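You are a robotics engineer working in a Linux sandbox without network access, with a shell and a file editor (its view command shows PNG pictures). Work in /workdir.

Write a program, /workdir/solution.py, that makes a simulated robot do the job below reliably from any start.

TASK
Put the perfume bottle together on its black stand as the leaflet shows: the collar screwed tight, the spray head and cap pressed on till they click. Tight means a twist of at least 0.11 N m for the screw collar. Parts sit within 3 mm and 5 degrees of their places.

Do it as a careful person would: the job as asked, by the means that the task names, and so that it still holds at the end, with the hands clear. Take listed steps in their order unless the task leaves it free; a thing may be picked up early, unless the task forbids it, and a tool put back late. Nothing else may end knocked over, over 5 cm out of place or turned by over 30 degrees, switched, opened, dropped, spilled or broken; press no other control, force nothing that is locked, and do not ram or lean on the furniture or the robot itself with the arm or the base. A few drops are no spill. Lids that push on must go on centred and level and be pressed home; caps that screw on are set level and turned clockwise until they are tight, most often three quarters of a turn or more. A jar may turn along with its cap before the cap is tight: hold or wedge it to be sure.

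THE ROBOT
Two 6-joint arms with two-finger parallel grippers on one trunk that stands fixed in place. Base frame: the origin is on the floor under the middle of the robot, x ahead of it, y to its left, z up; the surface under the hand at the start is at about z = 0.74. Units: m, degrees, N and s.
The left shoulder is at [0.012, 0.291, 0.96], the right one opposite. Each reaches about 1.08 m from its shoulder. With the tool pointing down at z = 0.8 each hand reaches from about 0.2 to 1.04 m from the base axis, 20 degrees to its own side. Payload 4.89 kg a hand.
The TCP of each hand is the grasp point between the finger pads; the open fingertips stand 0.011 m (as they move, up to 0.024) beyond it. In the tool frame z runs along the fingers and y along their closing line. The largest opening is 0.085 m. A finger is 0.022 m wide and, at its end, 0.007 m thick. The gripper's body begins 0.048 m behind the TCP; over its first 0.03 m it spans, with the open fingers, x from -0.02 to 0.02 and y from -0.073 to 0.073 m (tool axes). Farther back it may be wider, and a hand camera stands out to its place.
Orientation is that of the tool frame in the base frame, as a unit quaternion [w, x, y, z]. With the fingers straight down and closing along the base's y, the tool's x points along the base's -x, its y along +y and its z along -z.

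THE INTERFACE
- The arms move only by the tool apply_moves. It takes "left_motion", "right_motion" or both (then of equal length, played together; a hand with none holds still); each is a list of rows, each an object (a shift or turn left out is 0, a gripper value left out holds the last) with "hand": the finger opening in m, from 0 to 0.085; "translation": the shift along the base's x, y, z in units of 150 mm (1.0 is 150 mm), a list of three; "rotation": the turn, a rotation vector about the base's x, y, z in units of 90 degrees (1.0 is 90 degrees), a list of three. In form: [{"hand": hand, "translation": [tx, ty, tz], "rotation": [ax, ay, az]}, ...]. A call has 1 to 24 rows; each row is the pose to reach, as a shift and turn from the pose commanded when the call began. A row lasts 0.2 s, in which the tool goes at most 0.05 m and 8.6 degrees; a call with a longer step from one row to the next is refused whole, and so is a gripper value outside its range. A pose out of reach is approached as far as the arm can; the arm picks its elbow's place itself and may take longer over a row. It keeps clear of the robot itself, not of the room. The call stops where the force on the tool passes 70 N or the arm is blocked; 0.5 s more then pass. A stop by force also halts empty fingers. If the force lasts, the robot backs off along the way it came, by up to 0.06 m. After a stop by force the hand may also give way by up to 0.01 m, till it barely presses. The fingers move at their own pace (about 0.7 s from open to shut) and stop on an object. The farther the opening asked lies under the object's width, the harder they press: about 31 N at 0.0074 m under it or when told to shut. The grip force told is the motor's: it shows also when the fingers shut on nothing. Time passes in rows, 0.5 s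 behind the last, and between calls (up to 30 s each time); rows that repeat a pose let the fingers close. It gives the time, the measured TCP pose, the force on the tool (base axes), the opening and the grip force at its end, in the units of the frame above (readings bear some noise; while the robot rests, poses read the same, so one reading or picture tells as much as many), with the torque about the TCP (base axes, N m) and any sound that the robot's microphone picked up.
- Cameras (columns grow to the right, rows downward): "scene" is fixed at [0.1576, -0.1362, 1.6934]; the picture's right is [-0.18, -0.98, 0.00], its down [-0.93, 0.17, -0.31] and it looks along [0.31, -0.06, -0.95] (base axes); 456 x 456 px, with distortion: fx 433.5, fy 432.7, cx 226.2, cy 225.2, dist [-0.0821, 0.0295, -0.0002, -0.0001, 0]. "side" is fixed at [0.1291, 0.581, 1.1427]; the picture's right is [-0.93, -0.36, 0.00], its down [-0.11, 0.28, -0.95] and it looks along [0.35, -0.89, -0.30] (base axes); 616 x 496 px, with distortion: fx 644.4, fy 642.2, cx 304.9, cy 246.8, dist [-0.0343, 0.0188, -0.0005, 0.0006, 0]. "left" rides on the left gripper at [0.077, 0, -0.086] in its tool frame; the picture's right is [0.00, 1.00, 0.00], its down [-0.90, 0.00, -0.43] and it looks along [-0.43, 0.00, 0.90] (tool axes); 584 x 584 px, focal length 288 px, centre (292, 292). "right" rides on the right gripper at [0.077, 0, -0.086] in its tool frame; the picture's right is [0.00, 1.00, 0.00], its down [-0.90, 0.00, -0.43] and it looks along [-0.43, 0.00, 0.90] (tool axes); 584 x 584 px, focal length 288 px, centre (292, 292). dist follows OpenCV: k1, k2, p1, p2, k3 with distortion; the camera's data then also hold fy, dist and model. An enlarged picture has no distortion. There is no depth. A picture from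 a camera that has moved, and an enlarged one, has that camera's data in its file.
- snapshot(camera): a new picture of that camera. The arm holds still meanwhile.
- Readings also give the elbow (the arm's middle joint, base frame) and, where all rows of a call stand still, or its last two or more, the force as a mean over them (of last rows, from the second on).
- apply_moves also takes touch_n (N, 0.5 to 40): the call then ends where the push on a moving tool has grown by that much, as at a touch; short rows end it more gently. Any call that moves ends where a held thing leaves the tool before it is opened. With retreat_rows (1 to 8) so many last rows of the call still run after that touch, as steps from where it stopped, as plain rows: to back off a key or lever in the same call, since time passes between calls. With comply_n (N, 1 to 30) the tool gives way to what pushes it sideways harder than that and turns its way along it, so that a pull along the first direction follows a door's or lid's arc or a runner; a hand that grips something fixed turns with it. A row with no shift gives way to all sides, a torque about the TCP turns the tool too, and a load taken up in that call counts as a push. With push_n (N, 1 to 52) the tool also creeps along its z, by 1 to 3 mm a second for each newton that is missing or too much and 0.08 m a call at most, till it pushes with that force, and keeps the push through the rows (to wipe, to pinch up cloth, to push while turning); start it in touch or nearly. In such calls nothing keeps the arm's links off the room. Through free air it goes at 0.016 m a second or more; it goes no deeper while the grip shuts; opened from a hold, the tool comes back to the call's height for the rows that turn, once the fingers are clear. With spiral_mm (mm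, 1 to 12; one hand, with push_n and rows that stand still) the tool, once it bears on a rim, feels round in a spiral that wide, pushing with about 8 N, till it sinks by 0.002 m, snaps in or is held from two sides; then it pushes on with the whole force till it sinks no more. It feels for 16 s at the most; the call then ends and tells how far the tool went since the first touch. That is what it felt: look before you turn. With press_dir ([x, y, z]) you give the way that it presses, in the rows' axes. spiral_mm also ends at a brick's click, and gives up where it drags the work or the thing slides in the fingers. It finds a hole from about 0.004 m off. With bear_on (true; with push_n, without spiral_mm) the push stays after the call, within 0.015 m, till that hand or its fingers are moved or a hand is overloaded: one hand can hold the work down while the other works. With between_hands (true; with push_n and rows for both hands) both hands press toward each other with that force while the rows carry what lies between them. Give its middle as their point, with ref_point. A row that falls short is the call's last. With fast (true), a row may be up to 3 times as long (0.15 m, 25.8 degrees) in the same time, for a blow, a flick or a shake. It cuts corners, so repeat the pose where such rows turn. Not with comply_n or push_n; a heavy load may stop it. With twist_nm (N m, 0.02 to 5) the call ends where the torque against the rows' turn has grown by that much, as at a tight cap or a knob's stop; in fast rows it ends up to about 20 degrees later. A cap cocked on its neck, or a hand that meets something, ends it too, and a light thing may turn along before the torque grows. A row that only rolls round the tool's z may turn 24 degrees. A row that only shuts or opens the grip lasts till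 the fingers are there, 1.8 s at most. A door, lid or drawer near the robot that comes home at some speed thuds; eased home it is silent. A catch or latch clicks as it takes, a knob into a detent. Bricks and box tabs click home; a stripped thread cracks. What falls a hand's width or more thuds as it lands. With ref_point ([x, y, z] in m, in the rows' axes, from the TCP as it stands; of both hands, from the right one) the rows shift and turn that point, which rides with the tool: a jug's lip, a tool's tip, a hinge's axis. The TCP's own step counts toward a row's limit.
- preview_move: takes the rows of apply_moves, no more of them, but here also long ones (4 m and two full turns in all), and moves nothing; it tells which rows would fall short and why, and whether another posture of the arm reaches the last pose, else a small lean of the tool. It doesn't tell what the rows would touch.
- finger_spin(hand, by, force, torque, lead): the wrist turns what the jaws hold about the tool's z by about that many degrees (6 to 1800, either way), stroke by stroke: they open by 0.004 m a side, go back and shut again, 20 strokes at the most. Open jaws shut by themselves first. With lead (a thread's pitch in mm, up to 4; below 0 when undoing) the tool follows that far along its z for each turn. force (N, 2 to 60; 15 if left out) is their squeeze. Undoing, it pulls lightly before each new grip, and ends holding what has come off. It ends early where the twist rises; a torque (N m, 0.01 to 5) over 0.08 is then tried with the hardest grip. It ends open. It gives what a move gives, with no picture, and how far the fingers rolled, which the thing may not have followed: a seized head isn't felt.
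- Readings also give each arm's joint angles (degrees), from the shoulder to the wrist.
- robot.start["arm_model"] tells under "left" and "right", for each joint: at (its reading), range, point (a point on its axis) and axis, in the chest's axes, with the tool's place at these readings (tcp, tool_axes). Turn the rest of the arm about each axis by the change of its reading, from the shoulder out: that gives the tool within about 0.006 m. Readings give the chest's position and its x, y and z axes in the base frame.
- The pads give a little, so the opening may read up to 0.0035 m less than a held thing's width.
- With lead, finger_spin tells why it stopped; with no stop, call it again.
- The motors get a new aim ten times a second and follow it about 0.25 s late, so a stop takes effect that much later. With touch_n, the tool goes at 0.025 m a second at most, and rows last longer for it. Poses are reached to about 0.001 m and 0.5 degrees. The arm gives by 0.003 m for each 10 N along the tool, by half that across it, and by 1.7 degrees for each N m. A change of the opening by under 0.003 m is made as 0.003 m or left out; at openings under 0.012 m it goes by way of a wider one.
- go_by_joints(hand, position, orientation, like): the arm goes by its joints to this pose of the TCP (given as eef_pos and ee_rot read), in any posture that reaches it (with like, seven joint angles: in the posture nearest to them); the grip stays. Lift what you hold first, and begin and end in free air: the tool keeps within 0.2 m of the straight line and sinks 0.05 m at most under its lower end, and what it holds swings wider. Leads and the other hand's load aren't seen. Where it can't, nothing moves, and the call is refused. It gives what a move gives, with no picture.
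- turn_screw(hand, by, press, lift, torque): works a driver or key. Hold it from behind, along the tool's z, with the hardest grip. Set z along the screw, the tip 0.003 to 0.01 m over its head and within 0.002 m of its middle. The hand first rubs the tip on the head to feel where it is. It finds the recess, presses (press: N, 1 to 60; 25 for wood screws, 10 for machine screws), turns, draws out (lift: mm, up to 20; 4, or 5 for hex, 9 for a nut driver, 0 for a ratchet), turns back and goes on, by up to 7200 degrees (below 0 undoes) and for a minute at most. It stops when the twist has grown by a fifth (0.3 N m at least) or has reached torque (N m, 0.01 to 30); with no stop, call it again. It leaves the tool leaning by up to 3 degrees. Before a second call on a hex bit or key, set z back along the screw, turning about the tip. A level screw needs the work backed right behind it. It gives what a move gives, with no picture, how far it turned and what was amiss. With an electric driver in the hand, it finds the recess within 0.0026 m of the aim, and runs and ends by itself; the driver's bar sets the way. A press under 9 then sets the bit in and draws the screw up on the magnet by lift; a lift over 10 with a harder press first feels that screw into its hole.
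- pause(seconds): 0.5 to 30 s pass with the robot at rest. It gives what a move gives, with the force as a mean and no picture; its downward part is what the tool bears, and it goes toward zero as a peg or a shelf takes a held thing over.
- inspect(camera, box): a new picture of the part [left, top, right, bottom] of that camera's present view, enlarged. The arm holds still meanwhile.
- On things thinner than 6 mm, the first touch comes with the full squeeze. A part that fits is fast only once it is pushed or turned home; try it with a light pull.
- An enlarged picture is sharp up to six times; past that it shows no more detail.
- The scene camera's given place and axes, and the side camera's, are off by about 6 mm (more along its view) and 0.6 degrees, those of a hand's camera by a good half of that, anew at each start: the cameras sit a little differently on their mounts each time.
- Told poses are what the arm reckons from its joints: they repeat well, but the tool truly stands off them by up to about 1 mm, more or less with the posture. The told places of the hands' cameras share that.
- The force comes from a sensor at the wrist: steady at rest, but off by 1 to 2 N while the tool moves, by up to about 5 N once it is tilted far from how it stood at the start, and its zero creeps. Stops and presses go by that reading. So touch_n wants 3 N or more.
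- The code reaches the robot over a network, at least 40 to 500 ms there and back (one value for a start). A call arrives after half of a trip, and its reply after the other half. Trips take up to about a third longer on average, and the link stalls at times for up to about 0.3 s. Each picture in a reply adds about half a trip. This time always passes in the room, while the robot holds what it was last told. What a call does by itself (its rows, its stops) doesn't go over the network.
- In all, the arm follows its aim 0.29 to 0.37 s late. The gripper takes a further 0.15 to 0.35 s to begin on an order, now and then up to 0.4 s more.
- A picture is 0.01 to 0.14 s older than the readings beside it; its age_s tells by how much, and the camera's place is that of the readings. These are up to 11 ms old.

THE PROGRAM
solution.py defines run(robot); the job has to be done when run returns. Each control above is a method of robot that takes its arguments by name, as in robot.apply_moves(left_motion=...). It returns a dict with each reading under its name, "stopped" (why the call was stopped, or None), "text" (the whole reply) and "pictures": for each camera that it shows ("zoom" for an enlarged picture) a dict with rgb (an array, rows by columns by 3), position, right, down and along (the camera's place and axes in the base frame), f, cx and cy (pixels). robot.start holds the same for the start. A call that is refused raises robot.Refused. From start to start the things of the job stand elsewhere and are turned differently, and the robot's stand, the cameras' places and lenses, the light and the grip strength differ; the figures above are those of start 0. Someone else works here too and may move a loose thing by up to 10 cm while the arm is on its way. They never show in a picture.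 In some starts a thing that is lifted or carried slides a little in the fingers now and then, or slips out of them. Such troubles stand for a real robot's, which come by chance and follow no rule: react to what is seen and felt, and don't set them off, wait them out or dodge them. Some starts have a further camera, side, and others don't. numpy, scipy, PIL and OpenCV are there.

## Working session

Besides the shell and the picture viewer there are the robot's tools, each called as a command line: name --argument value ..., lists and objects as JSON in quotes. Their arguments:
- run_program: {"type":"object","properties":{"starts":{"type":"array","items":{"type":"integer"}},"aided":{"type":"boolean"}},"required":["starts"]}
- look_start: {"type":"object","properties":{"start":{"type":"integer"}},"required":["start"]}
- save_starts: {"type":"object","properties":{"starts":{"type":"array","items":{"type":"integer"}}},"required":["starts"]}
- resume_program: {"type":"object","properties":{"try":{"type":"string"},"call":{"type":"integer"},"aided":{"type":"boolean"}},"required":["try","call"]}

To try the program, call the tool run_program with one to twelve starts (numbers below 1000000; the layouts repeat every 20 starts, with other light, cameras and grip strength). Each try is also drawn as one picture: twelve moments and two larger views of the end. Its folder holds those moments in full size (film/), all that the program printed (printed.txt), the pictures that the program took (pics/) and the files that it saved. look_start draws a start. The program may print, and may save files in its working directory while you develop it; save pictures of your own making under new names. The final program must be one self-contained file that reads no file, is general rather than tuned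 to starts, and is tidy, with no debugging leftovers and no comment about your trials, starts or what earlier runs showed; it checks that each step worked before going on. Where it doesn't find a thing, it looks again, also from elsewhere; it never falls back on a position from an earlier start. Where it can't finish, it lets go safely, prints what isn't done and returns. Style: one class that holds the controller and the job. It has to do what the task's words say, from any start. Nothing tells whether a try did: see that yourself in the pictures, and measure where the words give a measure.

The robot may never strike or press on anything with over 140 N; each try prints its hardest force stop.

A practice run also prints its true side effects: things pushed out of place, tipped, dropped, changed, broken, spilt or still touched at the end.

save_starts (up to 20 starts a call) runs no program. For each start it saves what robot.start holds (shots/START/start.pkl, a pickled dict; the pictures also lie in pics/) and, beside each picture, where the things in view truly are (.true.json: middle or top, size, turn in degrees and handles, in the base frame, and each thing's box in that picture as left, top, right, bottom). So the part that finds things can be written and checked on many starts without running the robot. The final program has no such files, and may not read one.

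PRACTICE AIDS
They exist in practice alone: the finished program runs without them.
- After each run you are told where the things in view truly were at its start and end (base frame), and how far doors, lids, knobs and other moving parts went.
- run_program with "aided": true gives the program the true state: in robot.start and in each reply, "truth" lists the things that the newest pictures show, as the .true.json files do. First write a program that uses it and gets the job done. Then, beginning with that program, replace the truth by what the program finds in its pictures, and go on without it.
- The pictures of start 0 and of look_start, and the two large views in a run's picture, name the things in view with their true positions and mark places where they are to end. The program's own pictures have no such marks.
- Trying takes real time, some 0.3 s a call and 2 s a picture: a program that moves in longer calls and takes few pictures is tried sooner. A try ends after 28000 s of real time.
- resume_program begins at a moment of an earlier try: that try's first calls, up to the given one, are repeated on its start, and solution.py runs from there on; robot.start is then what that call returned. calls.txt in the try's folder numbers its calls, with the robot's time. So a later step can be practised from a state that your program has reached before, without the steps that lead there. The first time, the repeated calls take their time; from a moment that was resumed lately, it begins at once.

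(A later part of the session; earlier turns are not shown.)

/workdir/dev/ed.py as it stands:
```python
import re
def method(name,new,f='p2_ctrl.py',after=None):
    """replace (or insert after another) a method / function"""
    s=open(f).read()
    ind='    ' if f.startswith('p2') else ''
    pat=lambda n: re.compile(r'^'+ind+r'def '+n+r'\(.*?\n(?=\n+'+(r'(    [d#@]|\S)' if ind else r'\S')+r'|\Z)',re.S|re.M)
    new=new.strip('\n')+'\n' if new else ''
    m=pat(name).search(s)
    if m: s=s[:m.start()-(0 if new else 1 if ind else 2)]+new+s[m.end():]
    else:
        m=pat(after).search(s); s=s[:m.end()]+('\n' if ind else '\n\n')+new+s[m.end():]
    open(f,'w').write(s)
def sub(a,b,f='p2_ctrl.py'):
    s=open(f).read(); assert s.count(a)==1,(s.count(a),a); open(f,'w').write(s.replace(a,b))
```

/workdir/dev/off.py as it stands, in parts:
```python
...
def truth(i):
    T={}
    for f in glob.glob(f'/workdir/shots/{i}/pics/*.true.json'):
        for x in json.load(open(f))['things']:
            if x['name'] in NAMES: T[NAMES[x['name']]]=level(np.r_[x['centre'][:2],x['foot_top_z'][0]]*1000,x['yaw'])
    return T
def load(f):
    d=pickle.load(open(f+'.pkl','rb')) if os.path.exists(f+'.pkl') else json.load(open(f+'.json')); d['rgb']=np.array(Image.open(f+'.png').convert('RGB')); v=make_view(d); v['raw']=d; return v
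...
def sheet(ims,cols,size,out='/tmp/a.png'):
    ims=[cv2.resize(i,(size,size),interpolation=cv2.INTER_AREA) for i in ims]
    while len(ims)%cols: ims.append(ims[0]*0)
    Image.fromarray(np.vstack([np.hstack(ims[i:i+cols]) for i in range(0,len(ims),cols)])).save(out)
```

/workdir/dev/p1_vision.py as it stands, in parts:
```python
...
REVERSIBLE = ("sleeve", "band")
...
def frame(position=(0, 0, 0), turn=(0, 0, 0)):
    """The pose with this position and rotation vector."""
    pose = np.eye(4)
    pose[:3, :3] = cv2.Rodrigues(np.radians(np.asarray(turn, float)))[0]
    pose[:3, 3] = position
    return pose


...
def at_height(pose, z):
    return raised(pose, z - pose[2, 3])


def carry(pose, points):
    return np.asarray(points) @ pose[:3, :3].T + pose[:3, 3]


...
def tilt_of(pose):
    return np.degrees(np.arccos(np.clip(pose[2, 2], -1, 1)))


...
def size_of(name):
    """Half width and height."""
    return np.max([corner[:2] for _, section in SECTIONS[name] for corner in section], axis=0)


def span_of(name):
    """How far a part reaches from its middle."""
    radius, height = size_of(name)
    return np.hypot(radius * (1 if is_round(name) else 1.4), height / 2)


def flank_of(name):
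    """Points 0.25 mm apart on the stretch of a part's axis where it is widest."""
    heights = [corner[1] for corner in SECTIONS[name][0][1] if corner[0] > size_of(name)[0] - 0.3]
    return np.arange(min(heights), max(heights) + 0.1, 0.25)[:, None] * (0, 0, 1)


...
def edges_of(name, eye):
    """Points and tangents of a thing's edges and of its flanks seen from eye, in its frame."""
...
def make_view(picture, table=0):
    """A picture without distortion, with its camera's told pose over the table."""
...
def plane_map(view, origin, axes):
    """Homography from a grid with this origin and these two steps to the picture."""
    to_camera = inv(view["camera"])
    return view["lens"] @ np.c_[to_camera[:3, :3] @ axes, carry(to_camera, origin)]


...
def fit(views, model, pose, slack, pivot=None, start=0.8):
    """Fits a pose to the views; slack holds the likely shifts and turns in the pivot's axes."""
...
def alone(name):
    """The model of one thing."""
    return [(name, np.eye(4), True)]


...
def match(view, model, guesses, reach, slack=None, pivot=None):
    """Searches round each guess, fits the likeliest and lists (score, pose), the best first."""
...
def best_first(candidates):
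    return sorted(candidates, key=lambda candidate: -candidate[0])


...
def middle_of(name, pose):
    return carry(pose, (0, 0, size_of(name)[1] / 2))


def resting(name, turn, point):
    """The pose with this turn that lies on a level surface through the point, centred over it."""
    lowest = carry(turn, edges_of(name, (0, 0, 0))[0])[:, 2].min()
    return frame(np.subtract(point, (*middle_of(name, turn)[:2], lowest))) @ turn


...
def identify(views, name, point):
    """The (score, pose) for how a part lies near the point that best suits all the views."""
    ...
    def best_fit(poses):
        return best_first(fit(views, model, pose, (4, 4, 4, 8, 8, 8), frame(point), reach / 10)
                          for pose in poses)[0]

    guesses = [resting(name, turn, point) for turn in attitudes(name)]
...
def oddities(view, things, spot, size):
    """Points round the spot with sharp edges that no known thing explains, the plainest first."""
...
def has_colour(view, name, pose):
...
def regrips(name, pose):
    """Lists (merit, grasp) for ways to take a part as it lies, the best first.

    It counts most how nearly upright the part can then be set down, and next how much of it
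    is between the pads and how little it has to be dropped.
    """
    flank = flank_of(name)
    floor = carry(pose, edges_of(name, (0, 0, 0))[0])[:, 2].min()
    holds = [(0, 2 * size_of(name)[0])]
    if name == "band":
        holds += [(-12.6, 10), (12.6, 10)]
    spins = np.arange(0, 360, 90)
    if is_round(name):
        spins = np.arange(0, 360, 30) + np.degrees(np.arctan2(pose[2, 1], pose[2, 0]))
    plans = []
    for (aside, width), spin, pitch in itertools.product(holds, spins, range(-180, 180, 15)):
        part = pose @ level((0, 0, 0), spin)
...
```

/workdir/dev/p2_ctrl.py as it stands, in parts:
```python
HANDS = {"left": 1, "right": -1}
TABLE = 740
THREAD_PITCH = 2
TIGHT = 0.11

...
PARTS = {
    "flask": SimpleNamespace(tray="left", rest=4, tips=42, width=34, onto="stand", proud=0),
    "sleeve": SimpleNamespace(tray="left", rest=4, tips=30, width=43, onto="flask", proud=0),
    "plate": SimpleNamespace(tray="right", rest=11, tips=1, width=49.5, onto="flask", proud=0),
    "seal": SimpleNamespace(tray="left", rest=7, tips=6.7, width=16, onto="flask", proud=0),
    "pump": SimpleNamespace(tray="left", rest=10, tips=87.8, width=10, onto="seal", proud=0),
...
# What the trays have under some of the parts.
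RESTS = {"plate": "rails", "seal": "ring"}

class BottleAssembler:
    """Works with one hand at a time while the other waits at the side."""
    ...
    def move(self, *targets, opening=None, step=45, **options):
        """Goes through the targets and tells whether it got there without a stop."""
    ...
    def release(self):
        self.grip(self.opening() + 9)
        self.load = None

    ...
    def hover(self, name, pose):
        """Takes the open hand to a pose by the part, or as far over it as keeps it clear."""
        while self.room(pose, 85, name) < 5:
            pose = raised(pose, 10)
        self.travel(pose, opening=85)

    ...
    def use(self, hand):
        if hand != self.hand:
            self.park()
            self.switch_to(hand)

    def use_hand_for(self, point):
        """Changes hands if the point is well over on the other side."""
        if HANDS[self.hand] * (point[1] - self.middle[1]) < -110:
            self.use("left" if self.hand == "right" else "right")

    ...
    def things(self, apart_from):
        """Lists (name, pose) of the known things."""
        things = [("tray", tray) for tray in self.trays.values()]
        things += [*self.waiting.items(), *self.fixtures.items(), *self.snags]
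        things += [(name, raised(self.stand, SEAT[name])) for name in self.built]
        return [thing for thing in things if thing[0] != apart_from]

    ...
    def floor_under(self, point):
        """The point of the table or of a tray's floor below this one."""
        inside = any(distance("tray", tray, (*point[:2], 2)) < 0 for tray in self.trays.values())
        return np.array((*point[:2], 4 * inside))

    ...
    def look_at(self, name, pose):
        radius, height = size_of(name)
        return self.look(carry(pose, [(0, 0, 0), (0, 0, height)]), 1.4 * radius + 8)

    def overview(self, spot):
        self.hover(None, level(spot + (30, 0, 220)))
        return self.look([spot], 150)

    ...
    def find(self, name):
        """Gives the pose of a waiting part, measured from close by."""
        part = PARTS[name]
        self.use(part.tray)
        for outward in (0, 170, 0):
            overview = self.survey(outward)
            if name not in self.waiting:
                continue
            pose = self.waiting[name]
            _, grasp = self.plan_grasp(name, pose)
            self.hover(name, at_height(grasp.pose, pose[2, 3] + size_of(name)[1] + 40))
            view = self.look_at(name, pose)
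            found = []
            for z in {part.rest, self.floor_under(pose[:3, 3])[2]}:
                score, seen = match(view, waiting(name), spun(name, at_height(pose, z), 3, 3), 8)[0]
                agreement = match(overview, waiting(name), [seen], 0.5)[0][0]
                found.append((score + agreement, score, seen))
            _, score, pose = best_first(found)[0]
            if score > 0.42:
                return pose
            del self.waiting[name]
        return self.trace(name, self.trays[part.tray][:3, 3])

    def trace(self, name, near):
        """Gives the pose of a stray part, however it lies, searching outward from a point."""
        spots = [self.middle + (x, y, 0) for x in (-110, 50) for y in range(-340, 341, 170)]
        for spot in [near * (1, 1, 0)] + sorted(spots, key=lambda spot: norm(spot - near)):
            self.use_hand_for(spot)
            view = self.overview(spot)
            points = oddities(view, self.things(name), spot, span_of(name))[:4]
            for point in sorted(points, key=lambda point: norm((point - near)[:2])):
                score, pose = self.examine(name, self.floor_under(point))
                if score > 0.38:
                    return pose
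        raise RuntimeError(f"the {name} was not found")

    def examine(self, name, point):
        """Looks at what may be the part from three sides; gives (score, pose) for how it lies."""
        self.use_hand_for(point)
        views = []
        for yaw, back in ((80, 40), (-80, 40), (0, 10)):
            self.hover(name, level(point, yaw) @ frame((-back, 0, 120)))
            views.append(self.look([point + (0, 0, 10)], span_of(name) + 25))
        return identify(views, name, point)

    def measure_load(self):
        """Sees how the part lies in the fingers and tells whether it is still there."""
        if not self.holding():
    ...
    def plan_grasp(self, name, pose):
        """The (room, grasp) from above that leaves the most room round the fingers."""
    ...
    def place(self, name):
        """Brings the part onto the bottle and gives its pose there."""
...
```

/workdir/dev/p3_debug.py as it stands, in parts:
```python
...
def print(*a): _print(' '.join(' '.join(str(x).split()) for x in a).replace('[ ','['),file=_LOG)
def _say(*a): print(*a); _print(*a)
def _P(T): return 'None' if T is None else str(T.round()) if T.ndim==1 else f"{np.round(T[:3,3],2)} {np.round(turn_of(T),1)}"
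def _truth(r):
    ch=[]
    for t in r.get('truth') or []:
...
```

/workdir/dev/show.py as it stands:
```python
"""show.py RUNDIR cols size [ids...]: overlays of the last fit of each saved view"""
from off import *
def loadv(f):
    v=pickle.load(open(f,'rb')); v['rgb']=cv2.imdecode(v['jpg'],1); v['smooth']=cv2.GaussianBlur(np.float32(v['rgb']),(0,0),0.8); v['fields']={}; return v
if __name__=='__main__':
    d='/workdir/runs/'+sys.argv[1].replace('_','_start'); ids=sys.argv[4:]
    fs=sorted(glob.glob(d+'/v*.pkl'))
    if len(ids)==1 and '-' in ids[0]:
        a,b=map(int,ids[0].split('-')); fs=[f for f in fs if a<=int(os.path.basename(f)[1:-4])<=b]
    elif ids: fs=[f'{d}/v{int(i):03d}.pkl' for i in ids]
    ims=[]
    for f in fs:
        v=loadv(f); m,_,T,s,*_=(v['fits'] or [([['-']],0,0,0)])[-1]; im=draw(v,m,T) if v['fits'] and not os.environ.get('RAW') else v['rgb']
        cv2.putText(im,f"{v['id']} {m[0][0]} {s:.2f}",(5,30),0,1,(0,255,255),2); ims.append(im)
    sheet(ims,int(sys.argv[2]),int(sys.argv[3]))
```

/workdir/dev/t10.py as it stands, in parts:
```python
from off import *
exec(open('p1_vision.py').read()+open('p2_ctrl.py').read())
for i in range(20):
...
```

```bash
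cd /workdir/dev; ./sm 023
```

```text
023_start2 1221 cal0.72 cal0.64 FETCHED 
   DROP:plate#43 ex0.63/150 (true 149) rearr:plate#64 ex0.60/90 (true 90) rearr:plate#84 ex0.60/2 (true 0) take:plate:False#100 pick:plate:False#100 ex0.57/2 (true 0) FETCHED FETCHED 
   DROP:collar#134 THUD#135 ex0.40/89 (true 90) take:collar:False#152 rearr:collar#152 ex0.45/90 (true 90) NO rearr:collar#163 ex0.46/90 (true 90) rearr:collar#183 ex0.47/90 (true 90) rearr:collar#204 ex0.51/1 (true 0) FETCHED FETCHED 
   DROP:band#240 THUD#241 ex0.60/1 (true 0) FETCHED FETCHED 
   DROP:head#275 THUD#276 ex0.12/99 ex0.00/118 ex0.00/97 ex0.43/88 (true 90) rearr:head#323 ex0.60/0 (true 0) FETCHED FETCHED 
   DROP:cap#357 THUD#358 THUD#359 ex0.00/95 ex0.00/95 ex0.32/83 ex0.00/60 ex0.00/84 ex0.00/64 ex0.00/99 ex0.00/64 ex0.00/69 ex0.00/83 ex0.32/83 ex0.33/83 ex0.00/95 ex0.00/94 ex0.00/88 ex0.00/129 ex0.00/74 ex0.00/98 ex0.00/76 ex0.00/74 ex0.00/89 ex0.00/87 ex0.00/88 ex0.00/90 ex0.00/75 ex0.33/124 ex0.37/89 ex0.33/65 ex0.00/93 ex0.00/90 FAILED Error the cap was not found FETCHED 
   DROP:sleeve#665 THUD#666 ex0.00/90 ex0.00/89 ex0.00/85 ex0.00/61 ex0.00/87 ex0.00/64 ex0.00/89 ex0.45/90 (true 90) rearr:sleeve#753 ex0.54/89 (true 90) rearr:sleeve#774 ex0.53/0 (true 0) FETCHED FETCHED 
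   DROP:seal#808 THUD#809 ex0.46/61 (true 61) rearr:seal#829 ex0.57/90 (true 90) rearr:seal#850 ex0.47/1 (true 0) FETCHED FETCHED 
   DROP:pump#884 THUD#885 ex0.57/86 (true 86) NO rearr:pump#895 ex0.50/87 (true 86) NO rearr:pump#906 ex0.51/87 (true 86) NO rearr:pump#917 ex0.51/86 (true 86) NO rearr:pump#928 ex0.20/108 ex0.21/108 ex0.22/82 ex0.54/86 (true 86) NO rearr:pump#968 ex0.21/80 ex0.20/98 ex0.21/96 ex0.51/86 (true 86) NO rearr:pump#1008 ex0.48/87 (true 86) NO rearr:pump#1019 ex0.49/87 (true 86) NO rearr:pump#1030 ex0.18/107 ex0.25/98 ex0.23/87 ex0.53/86 (true 86) NO rearr:pump#1070 ex0.58/86 (true 86) NO rearr:pump#1081 ex0.20/93 ex0.22/108 ex0.24/83 ex0.54/86 (true 86) NO rearr:pump#1121 ex0.57/86 (true 86) NO rearr:pump#1132 FAILED Error the pump could not be picked up FETCHED 
   DROP:flask#1146 THUD#1147 ex0.19/129 ex0.51/105 (true 105) rearr:flask#1176 ex0.43/90 (true 90) rearr:flask#1197 ex0.49/0 (true 0) FETCHED Not done: flask, sleeve, plate, seal, pump, collar, band, head, cap.
023_start7 1537 cal0.74 cal0.64 FETCHED 
   DROP:plate#43 THUD#44 ex0.63/10 (true 10) rearr:plate#64 ex0.72/1 (true 0) FETCHED FETCHED 
   DROP:collar#98 THUD#99 ex0.00/85 ex0.34/95 ex0.00/85 ex0.63/180 (true 180) rearr:collar#146 ex0.55/90 (true 90) rearr:collar#166 ex0.67/1 (true 0) FETCHED FETCHED 
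   DROP:band#200 THUD#201 ex0.55/20 (true 161) rearr:band#221 ex0.54/2 (true 180) FETCHED FETCHED 
   DROP:head#255 THUD#256 ex0.37/85 ex0.00/69 ex0.35/82 ex0.65/0 (true 0) FETCHED FETCHED 
   DROP:cap#317 THUD#318 THUD#319 ex0.37/98 ex0.40/93 (true 90) take:cap:False#350 rearr:cap#350 ex0.39/102 (true 90) take:cap:False#367 rearr:cap#367 ex0.38/70 ex0.35/67 ex0.40/65 (true 90) take:cap:False#402 rearr:cap#402 ex0.40/65 (true 90) take:cap:False#419 rearr:cap#419 ex0.39/64 (true 90) take:cap:False#436 rearr:cap#436 ex0.34/90 ex0.38/71 ex0.38/66 (true 90) take:cap:False#471 rearr:cap#471 ex0.00/117 ex0.33/89 ex0.41/111 (true 90) take:cap:False#506 rearr:cap#506 ex0.40/98 (true 90) take:cap:False#523 rearr:cap#523 ex0.36/71 ex0.35/67 ex0.34/130 [#554 out of reach] [#556 out of reach] [#558 out of reach] ex0.48/87 (true 90) take:cap:False#564 rearr:cap#564 [#568 out of reach] [#573 out of reach] ex0.36/59 [#576 out of reach] [#578 out of reach] [#580 out of reach] ex0.64/120 (true 90) take:cap:False#586 rearr:cap#586 ex0.40/116 (true 90) take:cap:False#603 rearr:cap#603 ex0.35/129 [#616 out of reach] [#618 out of reach] [#620 out of reach] ex0.51/91 (true 90) take:cap:False#626 rearr:cap#626 FAILED Error the cap could not be picked up FETCHED 
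   DROP:sleeve#641 THUD#642 ex0.53/0 (true 0) FETCHED [#660 stopped in row 5 (left hand): the held thing left the tool; the commanded pose is now the ] FETCHED 
   DROP:seal#678 THUD#679 ex0.31/90 ex0.40/90 (true 0) take:seal:False#703 rearr:seal#703 ex0.00/62 ex0.00/89 ex0.00/90 ex0.00/97 ex0.00/89 ex0.28/90 ex0.00/118 ex0.00/116 ex0.00/89 ex0.00/110 ex0.00/114 ex0.00/116 ex0.00/63 ex0.32/90 ex0.00/111 ex0.00/101 ex0.00/101 ex0.00/101 ex0.00/101 ex0.00/114 ex0.00/121 ex0.00/94 ex0.00/95 ex0.00/121 ex0.00/109 ex0.00/86 ex0.00/110 ex0.00/89 ex0.00/94 ex0.00/111 ex0.00/86 ex0.00/86 ex0.00/112 ex0.00/81 ex0.00/66 ex0.00/113 ex0.00/112 ex0.00/111 FAILED Error the seal was not found FETCHED 
   DROP:pump#1083 ex0.00/89 ex0.00/87 ex0.25/112 ex0.00/94 ex0.23/78 ex0.24/106 ex0.28/95 ex0.00/86 ex0.00/95 ex0.00/102 ex0.27/104 ex0.28/79 ex0.00/109 ex0.32/106 ex0.00/110 ex0.00/89 ex0.00/83 FAILED Error the pump was not found FETCHED 
   DROP:flask#1276 THUD#1277 ex0.31/92 ex0.66/109 (true 108) rearr:flask#1305 ex0.59/90 (true 90) rearr:flask#1326 ex0.56/180 (true 0) rearr:flask#1347 ex0.56/90 (true 90) rearr:flask#1368 ex0.57/180 (true 0) rearr:flask#1388 ex0.51/90 (true 90) rearr:flask#1409 ex0.52/180 (true 0) rearr:flask#1429 ex0.55/90 (true 90) rearr:flask#1450 ex0.62/180 (true 0) rearr:flask#1471 ex0.55/89 (true 90) rearr:flask#1492 ex0.54/180 (true 0) rearr:flask#1512 ex0.50/90 (true 90) rearr:flask#1533 FAILED Error the flask could not be picked up Not done: flask, sleeve, plate, seal, pump, collar, band, head, cap.
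023_start10 933 cal0.68 cal0.67 FETCHED 
   DROP:plate#43 THUD#44 ex0.60/148 (true 148) rearr:plate#64 ex0.55/91 (true 90) rearr:plate#84 ex0.69/0 (true 0) FETCHED FETCHED 
   DROP:collar#118 THUD#119 ex0.29/114 ex0.27/116 ex0.25/67 ex0.00/74 ex0.29/115 ex0.27/114 ex0.00/91 ex0.00/92 ex0.56/153 (true 154) rearr:collar#215 ex0.50/90 (true 90) rearr:collar#235 ex0.59/1 (true 0) FETCHED FETCHED 
   DROP:band#271 ex0.25/82 ex0.72/1 (true 18) FETCHED FETCHED 
   DROP:head#315 THUD#316 ex0.14/70 ex0.31/79 ex0.27/90 ex0.56/90 (true 90) rearr:head#364 ex0.61/90 (true 90) rearr:head#385 ex0.50/0 (true 0) FETCHED FETCHED 
   DROP:cap#419 THUD#420 ex0.54/90 (true 90) [#437 stopped in row 5 (right hand): the held thing left the tool; the commanded pose is now the] rearr:cap#438 ex0.00/172 ex0.52/90 (true 90) rearr:cap#467 ex0.59/90 (true 90) rearr:cap#488 ex0.59/0 (true 0) FETCHED FETCHED 
   DROP:sleeve#523 THUD#524 ex0.53/74 (true 107) rearr:sleeve#544 ex0.52/0 (true 180) FETCHED FETCHED 
   DROP:seal#578 THUD#579 ex0.57/180 (true 0) rearr:seal#599 ex0.41/177 (true 180) rearr:seal#619 ex0.47/61 (true 62) rearr:seal#640 ex0.46/1 (true 0) FETCHED [#659 stopped in row 14 (left hand): the force on the tool passed its limit at 87 N (the reading] FETCHED 
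   DROP:pump#674 THUD#675 ex0.22/118 ex0.24/116 ex0.00/98 ex0.23/74 ex0.18/104 ex0.23/96 ex0.00/96 ex0.00/90 ex0.17/87 ex0.00/113 ex0.00/94 ex0.21/115 ex0.23/106 FAILED Error the pump was not found FETCHED 
   DROP:flask#829 THUD#830 ex0.50/89 (true 90) rearr:flask#850 ex0.45/90 (true 90) rearr:flask#871 ex0.38/0 ex0.00/121 ex0.00/123 ex0.22/88 ex0.47/0 (true 0) FETCHED Not done: flask, sleeve, plate, seal, pump, collar, band, head, cap.
```

```bash
cd /workdir/dev; ./lg 023_7 317 630 150 | grep -E ">> (trace|examine)" | awk '$2=="examine" && $4>0.375' | cut -c1-90; ./lg 023_10 657 660 260 | grep -E "^(#|TRUE)"; ./lg 023_10 673 676 200 | grep -E "^(#|TRUE)"; ./lg 023_2 884 895 200 | grep -E "inspect|>>|TRUE" | tr '\n' ' '; RAW=1 python show.py 023_2 4 380 886-895
```

```text
>> examine cap 0.40 mid[283.9 -159.3 18. ] tilt 93 
>> examine cap 0.39 mid[266.7 -99. 42.8] tilt 102 
>> examine cap 0.38 mid[197.3 -59.1 23.7] tilt 70 
>> examine cap 0.40 mid[197.4 -145.3 32. ] tilt 65 
>> examine cap 0.40 mid[199.2 -141.2 28.9] tilt 65 
>> examine cap 0.39 mid[194.6 -148. 39.4] tilt 64 
>> examine cap 0.38 mid[221.4 -191.5 21. ] tilt 71 
>> examine cap 0.38 mid[199.9 -60.5 25.5] tilt 66 
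>> examine cap 0.41 mid[262.4 -120.4 23.3] tilt 111 
>> examine cap 0.40 mid[283.3 -198.1 22.4] tilt 98 
>> examine cap 0.48 mid[185.5 -254.9 18.6] tilt 87 
>> examine cap 0.64 mid[242. -349.7 36.8] tilt 120 
>> examine cap 0.40 mid[275. -328.3 23.1] tilt 116 
>> examine cap 0.51 mid[183.9 -336.7 16.1] tilt 91 
#657 ap l n3 t1615.2 [410.5 -79.5 40.9] [0.1 -0. 4.1] F [-0.5, -0.5, -0.5] Mz 0.02 o 15.6 36  
TRUE seal(410,-79,10,21,135,0)
#658 ap l n5 t1616.9 [410.3 -79.1 163.3] [0.1 -0. 4.1] F [-0.5, -0.1, -0.4] Mz 0.01 o 15.6 37  
TRUE seal(410,-79,132,143,135,0)
#659 ap l n14 t1620.2 [505.9 324.4 84.1] [0.1 -0.5 0.2] F [-1.4, 0.1, 3.3] Mz 0.01 o 15.6 36  stopped in row 14 (left hand): the force on the tool passed its limit at 87 N (the readings are from after the stop); the commanded pose is now the measured one
TRUE sleeve(468,332,0,62,40,177) seal(506,325,52,66,130,9)
#660 ap l n19 t1621.3 [506.4 324.6 84.1] [0.1 -0.5 0.2] F [-0.8, -0.1, 1.0] Mz 0.02 o 15.6 37 touch_n=4 stopped in row 2 (left hand): TOUCH
TRUE seal(506,325,52,66,131,9)
#673 ap l n3 t1643.1 [598.8 84.1 263.2] [0.2 -0.2 4.2] F [-0.7, -0.2, -0.8] Mz 0.0 o 10.0 37  
TRUE pump(598,84,152,254,-86,0)
#674 ap l n5 t1644.8 [599.1 83.8 263.2] [-14.7 -1.9 -6.7] F [-2.0, -0.8, -0.3] Mz 0.12 o 10.0 37  
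TRUE pump(599,68,153,256,-96,15)
#675 ap l n1 t1646.1 [599.1 83.7 263.2] [-14.7 -1.9 -6.7] F [-1.8, -1.0, -0.6] Mz 0.1 o 19.6 0  heard: thud
TRUE pump(598,75,10,112,-96,2)
#676 ap l n5 t1647.8 [629.3 83.5 220.3] [0. 0.2 0.2] F [-1.1, -0.1, -0.2] Mz 0.03 o 85.2 0  
TRUE pump(623,160,133,236,-90,5) TRUE pump(603,238,-4,25,-27,86) TRUE pump(592,244,-4,22,-15,86) #887 inspect left  #889 inspect left  #892 inspect left  #895 inspect left  >> examine pump 0.57 mid[591.4 243.7 9.2] tilt 86  >> trace pump [617.05 287.65 5.71] [86.8 51.8 -94.7] true (592, 244, -4, 22, -15, 86) >> rearrange pump [591. 244. 9.]  
```

View /tmp/a.png

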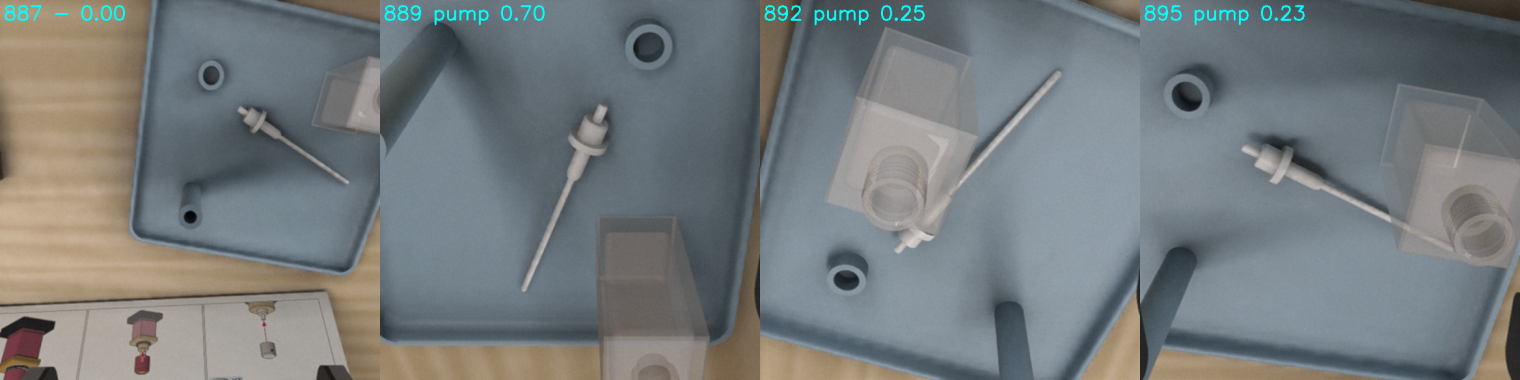

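```bash
cd /workdir/dev; cat > /tmp/t.py <<'EOF'
import sys; sys.path.insert(0,'/workdir/dev')
from show import *
ims=[]
fs=sorted(glob.glob('/workdir/runs/023_start7/v3*.pkl'))
for f in fs:
    n=int(os.path.basename(f)[1:-4])
    if n in range(334,346) or n in range(394,397): ims.append(loadv(f)['rgb'])
ims=ims[-4:]
for i in (7,1,12,19):
    d=pickle.load(open(f'/workdir/shots/{i}/start.pkl','rb')); v=make_view(d['pictures']['scene'],740); T=truth(i)
    m=(T['tray_l'][:3,3]+T['tray_r'][:3,3])/2*(1,1,0)
    H=plane_map(v,m+(500,500,0),np.array([[0,-2.5],[-2.5,0],[0,0]]))
    im=cv2.warpPerspective(v['rgb'],H,(400,400),flags=cv2.INTER_LINEAR|cv2.WARP_INVERSE_MAP)
    for x in (0,150,200,250): cv2.line(im,(0,200+int(x/2.5)),(400,200+int(x/2.5)),(0,255,0))
    ims.append(im)
sheet(ims,4,380)
EOF
python /tmp/t.py
```

```text
(no output)
```

View /tmp/a.png

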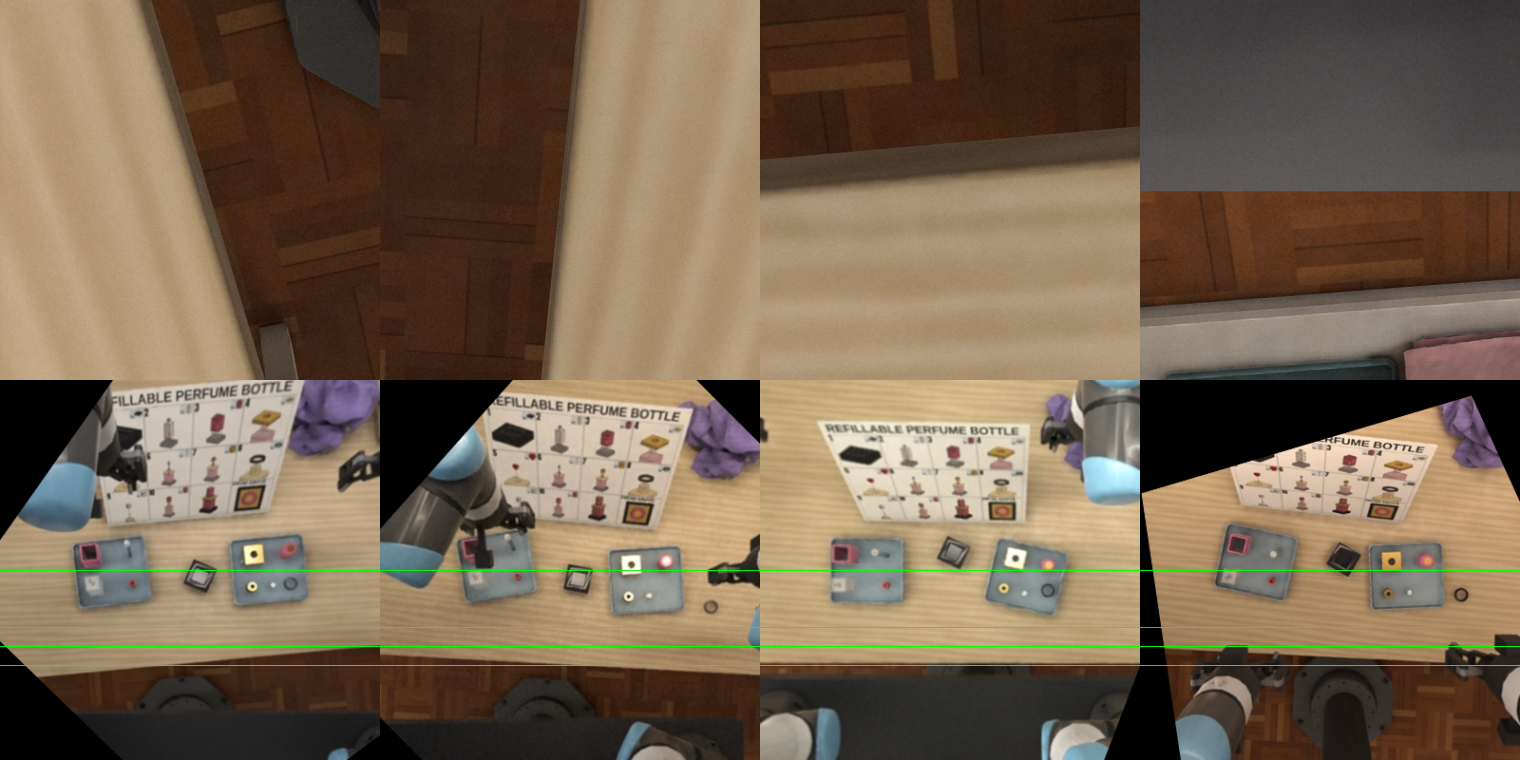

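```bash
cd /workdir/dev; ./lg 023_2 94 100 170 | grep -v match; ./lg 023_2 145 152 170 | grep -v match; cat t18.py ds.py
```

```text
#94 ap r n13 t242.9 [444.8 34.2 119.7] [0.1 -0.1 -0.2] F [-0.1, 0.3, -0.1] Mz 0.01 o 84.8 0  
#95 inspect right 
>> examine plate 0.60 mid[462.7 34. 5.3] tilt 2 
>> trace plate [462.51 34.01 -0.2 ] [0.5 1.9 0.1] true (463, 34, 0, 11, -90, 0)
#96 ap r n4 t274.5 [463.2 34.1 40.9] [0. 0.1 0.3] F [-0.3, -0.1, -0.7] Mz 0.03 o 59.9 0  
TRUE plate(536,69,0,11,-92,0)
#97 ap r n1 t275.9 [463.3 34.1 21.7] [0. 0. 0.3] F [-0.1, -0.3, -0.3] Mz 0.04 o 59.9 0 touch_n=5 
TRUE plate(545,73,0,11,-92,0)
#98 ap r n1 t277.2 [463.3 34.1 21.7] [0. 0. 0.3] F [-0.2, -0.5, -0.4] Mz 0.03 o 52.9 0  
#99 ap r n1 t279.1 [463.5 34.2 23.9] [0. 0. 0.3] F [-1.7, 0.2, 6.4] Mz 0.03 o 0.0 27  
#100 ap r n1 t281.2 [463.4 34.1 24.1] [0. 0. 0.3] F [-0.6, 0.3, 0.1] Mz 0.03 o 59.9 0  
>> take plate False 
>> pick plate False 
#145 ap r n13 t390.3 [578.8 -170. 123.7] [0. 0.3 0.1] F [0.2, 0.2, -0.1] Mz 0.03 o 85.3 0  
#146 inspect right 
>> examine collar 0.40 mid[586.7 -171. 20.3] tilt 89 
>> trace collar [579.24 -176.85 20.22] [-28.5 86.3 31.5] true (589, -171, 2, 31, 128, 90)
REGRIP collar -3.0 [586.22 -171.33 41.64] [0.2 -0.6 38.3] [-9.12 0. -21.32] [1.4 90. 1.4]
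#147 ap r n3 t401.6 [579.2 -169.8 156.4] [0. 0.3 0.1] F [-0.4, 0.6, -0.6] Mz 0.0 o 85.3 0  
#148 ap r n9 t404.0 [586.1 -171.3 76.8] [0.1 -0.7 38.2] F [0.0, 0.4, -0.5] Mz 0.0 o 34.8 0  
#149 ap r n1 t406.1 [586.6 -171.5 41.5] [0. -0.6 38.2] F [-1.1, 0.5, -0.6] Mz 0.0 o 34.8 0 touch_n=5 
#150 ap r n1 t407.5 [586.6 -171.5 41.5] [0. -0.6 38.2] F [-0.5, 0.4, -0.8] Mz 0.0 o 28.1 0  
#151 ap r n1 t409.0 [586.6 -171.5 42.7] [-0. -0.7 38.2] F [-1.2, 0.7, 1.7] Mz 0.02 o 22.7 34  
TRUE collar(588,-170,4,29,129,90)
#152 ap r n1 t410.5 [586.9 -171.5 41.1] [-0. -0.7 38.2] F [-0.9, 0.9, -0.5] Mz 0.0 o 34.8 0  
TRUE collar(589,-172,2,31,128,90)
>> take collar False 
>> rearrange collar [587. -171. 21.] 
from ds import *
from multiprocessing import Pool
def one(x):
    s,name,t,o,e=x; cv2.setNumThreads(1)
    V=[loadv(f) for f in e]; v=loadv(o); F=oddities(v,v['things'],v['asked'][0][0],span_of(name)); p=V[0]['asked'][0][0]-(0,0,10)
    q=min(F,key=lambda q:norm(q[:2]-t[:2])) if F else p
    if norm(q[:2]-t[:2])<35: p=np.r_[q[:2],p[2]]
    t0=time.time(); sc,P=identify(V,name,p); m=middle_of(name,P)
    txt=f"{s} {name} true tilt {t[-1]} z {(t[2]+t[3])/2} | {sc:.2f} tilt {tilt_of(P):.0f} err {(m-(*t[:2],(t[2]+t[3])/2)).round()} {time.time()-t0:.0f}s"
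    im=draw(V[0],alone(name),P); cv2.putText(im,f'{s} {name} {sc:.2f}',(5,40),0,1.4,(0,255,255),3)
    return txt,im,P
if __name__=='__main__':
    S=[x for x in samples() if len(sys.argv)<2 or x[1] in sys.argv[1:] or x[0]+x[1] in sys.argv[1:]]
    with Pool(2) as p: R=p.map(one,S,1)
    for r in R: print(r[0])
    pickle.dump((S,R),open('/tmp/t18.pkl','wb'))
    n=len(R); sheet([r[1] for r in R],8 if n>20 else 4,200 if n>20 else 380)
from show import *
import re
def samples(runs=('018',)):
    for r in runs:
      for d in sorted(glob.glob(f'/workdir/runs/{r}_start*')):
        s=d.split('start')[1]
        if r=='018' and s=='15': continue
        ids=sorted(int(os.path.basename(f)[1:-4]) for f in glob.glob(d+'/v*.pkl'))
        for l in open(d+'/log.txt'):
            w=l.split()
            if l.startswith('OVER'): o=int(w[2])
            if l.startswith('EXAM'):
                if (r,s,w[1]) in (('018','1','cap'),('018','1','plate')): continue
                t=eval(l[l.index('('):]); e=[i for i in ids if o<i<=int(w[2])]
                yield s,w[1],t,f'{d}/v{o:03d}.pkl',[f'{d}/v{i:03d}.pkl' for i in e]
```

```bash
cd /workdir/dev; cat > /tmp/e.py <<'EOF'
from ed import *
V='p1_vision.py'
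method('lowest_of','''
def lowest_of(name, pose):
    return carry(pose, edges_of(name, (0, 0, 0))[0])[:, 2].min()
''',V,after='middle_of')
method('resting','''
def resting(name, turn, point):
    """The pose with this turn that lies on a level surface through the point, centred over it."""
    return frame(np.subtract(point, (*middle_of(name, turn)[:2], lowest_of(name, turn)))) @ turn
''',V)
sub('''    flank = flank_of(name)
    floor = carry(pose, edges_of(name, (0, 0, 0))[0])[:, 2].min()
''','''    flank, floor = flank_of(name), lowest_of(name, pose)
''',V)
sub('''        return best_first(fit(views, model, pose, (4, 4, 4, 8, 8, 8), frame(point), reach / 10)
                          for pose in poses)[0]
''','''        """Poses that hang in the air or sink into the floor count for less."""
        fits = [fit(views, model, pose, (4, 4, 4, 8, 8, 8), frame(point), reach / 10)
                for pose in poses]
        return max(fits, key=lambda one: one[0] - abs(lowest_of(name, one[1]) - point[2]) / 70)
''',V)
sub('''RESTS = {"plate": "rails", "seal": "ring"}''','''RESTS = {"plate": "rails", "seal": "ring", "pump": "holder"}''')
method('close_up','''
    def close_up(self, name, pose):
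        """A view of an upright part from just over the place where it would be gripped."""
        _, grasp = self.plan_grasp(name, pose)
        self.hover(name, at_height(grasp.pose, pose[2, 3] + size_of(name)[1] + 40))
        return self.look_at(name, pose)
''',after='look_at')
sub('''            _, grasp = self.plan_grasp(name, pose)
            self.hover(name, at_height(grasp.pose, pose[2, 3] + size_of(name)[1] + 40))
            view = self.look_at(name, pose)
            found = []
''','''            view, found = self.close_up(name, pose), []
''')
method('trace','''
    def trace(self, name, near):
        """Gives the pose of a stray part, however it lies, searching outward from a point."""
        if name in ("seal", "pump") and RESTS[name] in self.fixtures:
            # It may have fallen back into its place.
            self.use(PARTS[name].tray)
            rest = self.fixtures[RESTS[name]]
            home = at_height(rest, PARTS[name].rest)
            model = alone(name) + [(RESTS[name], inv(home) @ rest, False)]
            view = self.close_up(name, home)
            score, pose = match(view, model, [home], 12)[0]
            if score > 0.48 and has_colour(view, name, pose):
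                return pose
        spots = [self.middle + (x, y, 0) for x in (-110, 50) for y in range(-340, 341, 170)]
        for spot in [near * (1, 1, 0)] + sorted(spots, key=lambda spot: norm(spot - near)):
            self.use_hand_for(spot)
            points = oddities(self.overview(spot), self.things(name), spot, span_of(name))
            points = [point for point in points if point[0] > self.middle[0] - TABLE_FRONT]
            for point in sorted(points[:3], key=lambda point: norm((point - near)[:2])):
                score, pose = self.examine(name, self.floor_under(point))
                if score > 0.38:
                    return pose
        raise RuntimeError(f"the {name} was not found")
''')
sub("TABLE = 740\n","TABLE = 740\nTABLE_FRONT = 195\n")
EOF
PYTHONPATH=. python /tmp/e.py
cat > t19.py <<'EOF'
"""identify on the traces of earlier runs"""
from show import *
import re
from multiprocessing import Pool
def samples(runs):
    for r in runs:
      for d in sorted(glob.glob(f'/workdir/runs/{r}_start*')):
        ids=[]; seen=set()
        for l in open(d+'/log.txt'):
            w=l.split()
            if len(w)>1 and w[1]=='inspect': ids.append(int(w[0][1:]))
            if l.startswith('>> trace'):
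                t=eval(l[l.index('true (')+5:])
                if t[2]>-50 and (w[2],t) not in seen: yield d[-11:].replace('start',''),w[2],t,[f'{d}/v{i:03d}.pkl' for i in ids[-3:]]
                seen.add((w[2],t))
def one(x):
    s,name,t,e=x; cv2.setNumThreads(1)
    V=[loadv(f) for f in e]; p=V[0]['asked'][0][0]-(0,0,10)
    sc,P=identify(V,name,p); err=middle_of(name,P)-(*t[:2],(t[2]+t[3])/2); dt=abs(tilt_of(P)-t[-1])
    if name in REVERSIBLE: dt=min(dt,abs(180-tilt_of(P)-t[-1]))
    return norm(err)<3.5 and dt<6,f"{s} {e[-1][-8:-4]} {name} true tilt {t[-1]} | {sc:.2f} tilt {tilt_of(P):.0f} err {err.round()}"
if __name__=='__main__':
    S=[x for x in samples(sys.argv[1].split(',')) if len(sys.argv)<3 or x[1] in sys.argv[2:]]
    with Pool(2) as p: R=p.map(one,S,1)
    print(sum(r[0] for r in R),'of',len(R))
    for r in R:
        if not r[0]: print(r[1])
EOF
time OMP_NUM_THREADS=1 python t19.py 023
```

```text
Still running in the background as job /tmp/bash_jobs.1000/2cd5de1cef84 (pid 5542).
```

```bash
cat /tmp/bash_jobs.1000/2cd5de1cef84/stdout /tmp/bash_jobs.1000/2cd5de1cef84/stderr
```

```text
63 of 66
023_10 v292 band true tilt 18 | 0.72 tilt 1 err [ -18.  -31. -136.]
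023_10 v590 seal true tilt 0 | 0.57 tilt 180 err [ 3. 39. -3.]
/023_7 v699 seal true tilt 0 | 0.40 tilt 90 err [ 37. 129.   3.]

real	19m20.074s
user	38m9.699s
sys	0m0.462s
```

```bash
cd /workdir/dev; cp p1_vision.py p1_v024.py; cp p2_ctrl.py p2_v024.py; cat > h_slip.py <<'EOF'

# harness: the whole job, letting go of each part once during its lift
_put=BottleAssembler.put; _done=set()
def _dput(self,name):
    if name in _done or name in SKIP: return _put(self,name)
    _done.add(name)
    rng=np.random.default_rng(int(abs(self.stand[0,3])*1000)+len(_done))
    T=at_height(self.aim,rng.uniform(70,130)+35*(name=='pump')-self.load[1][2,3])@frame(turn=(rng.uniform(-3,3),rng.uniform(-6,6),0))
    self.move(at_height(self.aim,T[2,3]),T); print('DROP',name); self.release()
BottleAssembler.put=_dput
EOF
(cat h_slip.py; echo 'SKIP=("plate",)') > /tmp/h.py; ./mk dev /tmp/h.py; sed -i 's/if .thud. in l: out.append(f.THUD#{n}.)/if "thud" in l and not (out and "DROP" in out[-1]): out.append(f"THUD#{n}")/' sm
```

```text
1362 ../solution.py
```

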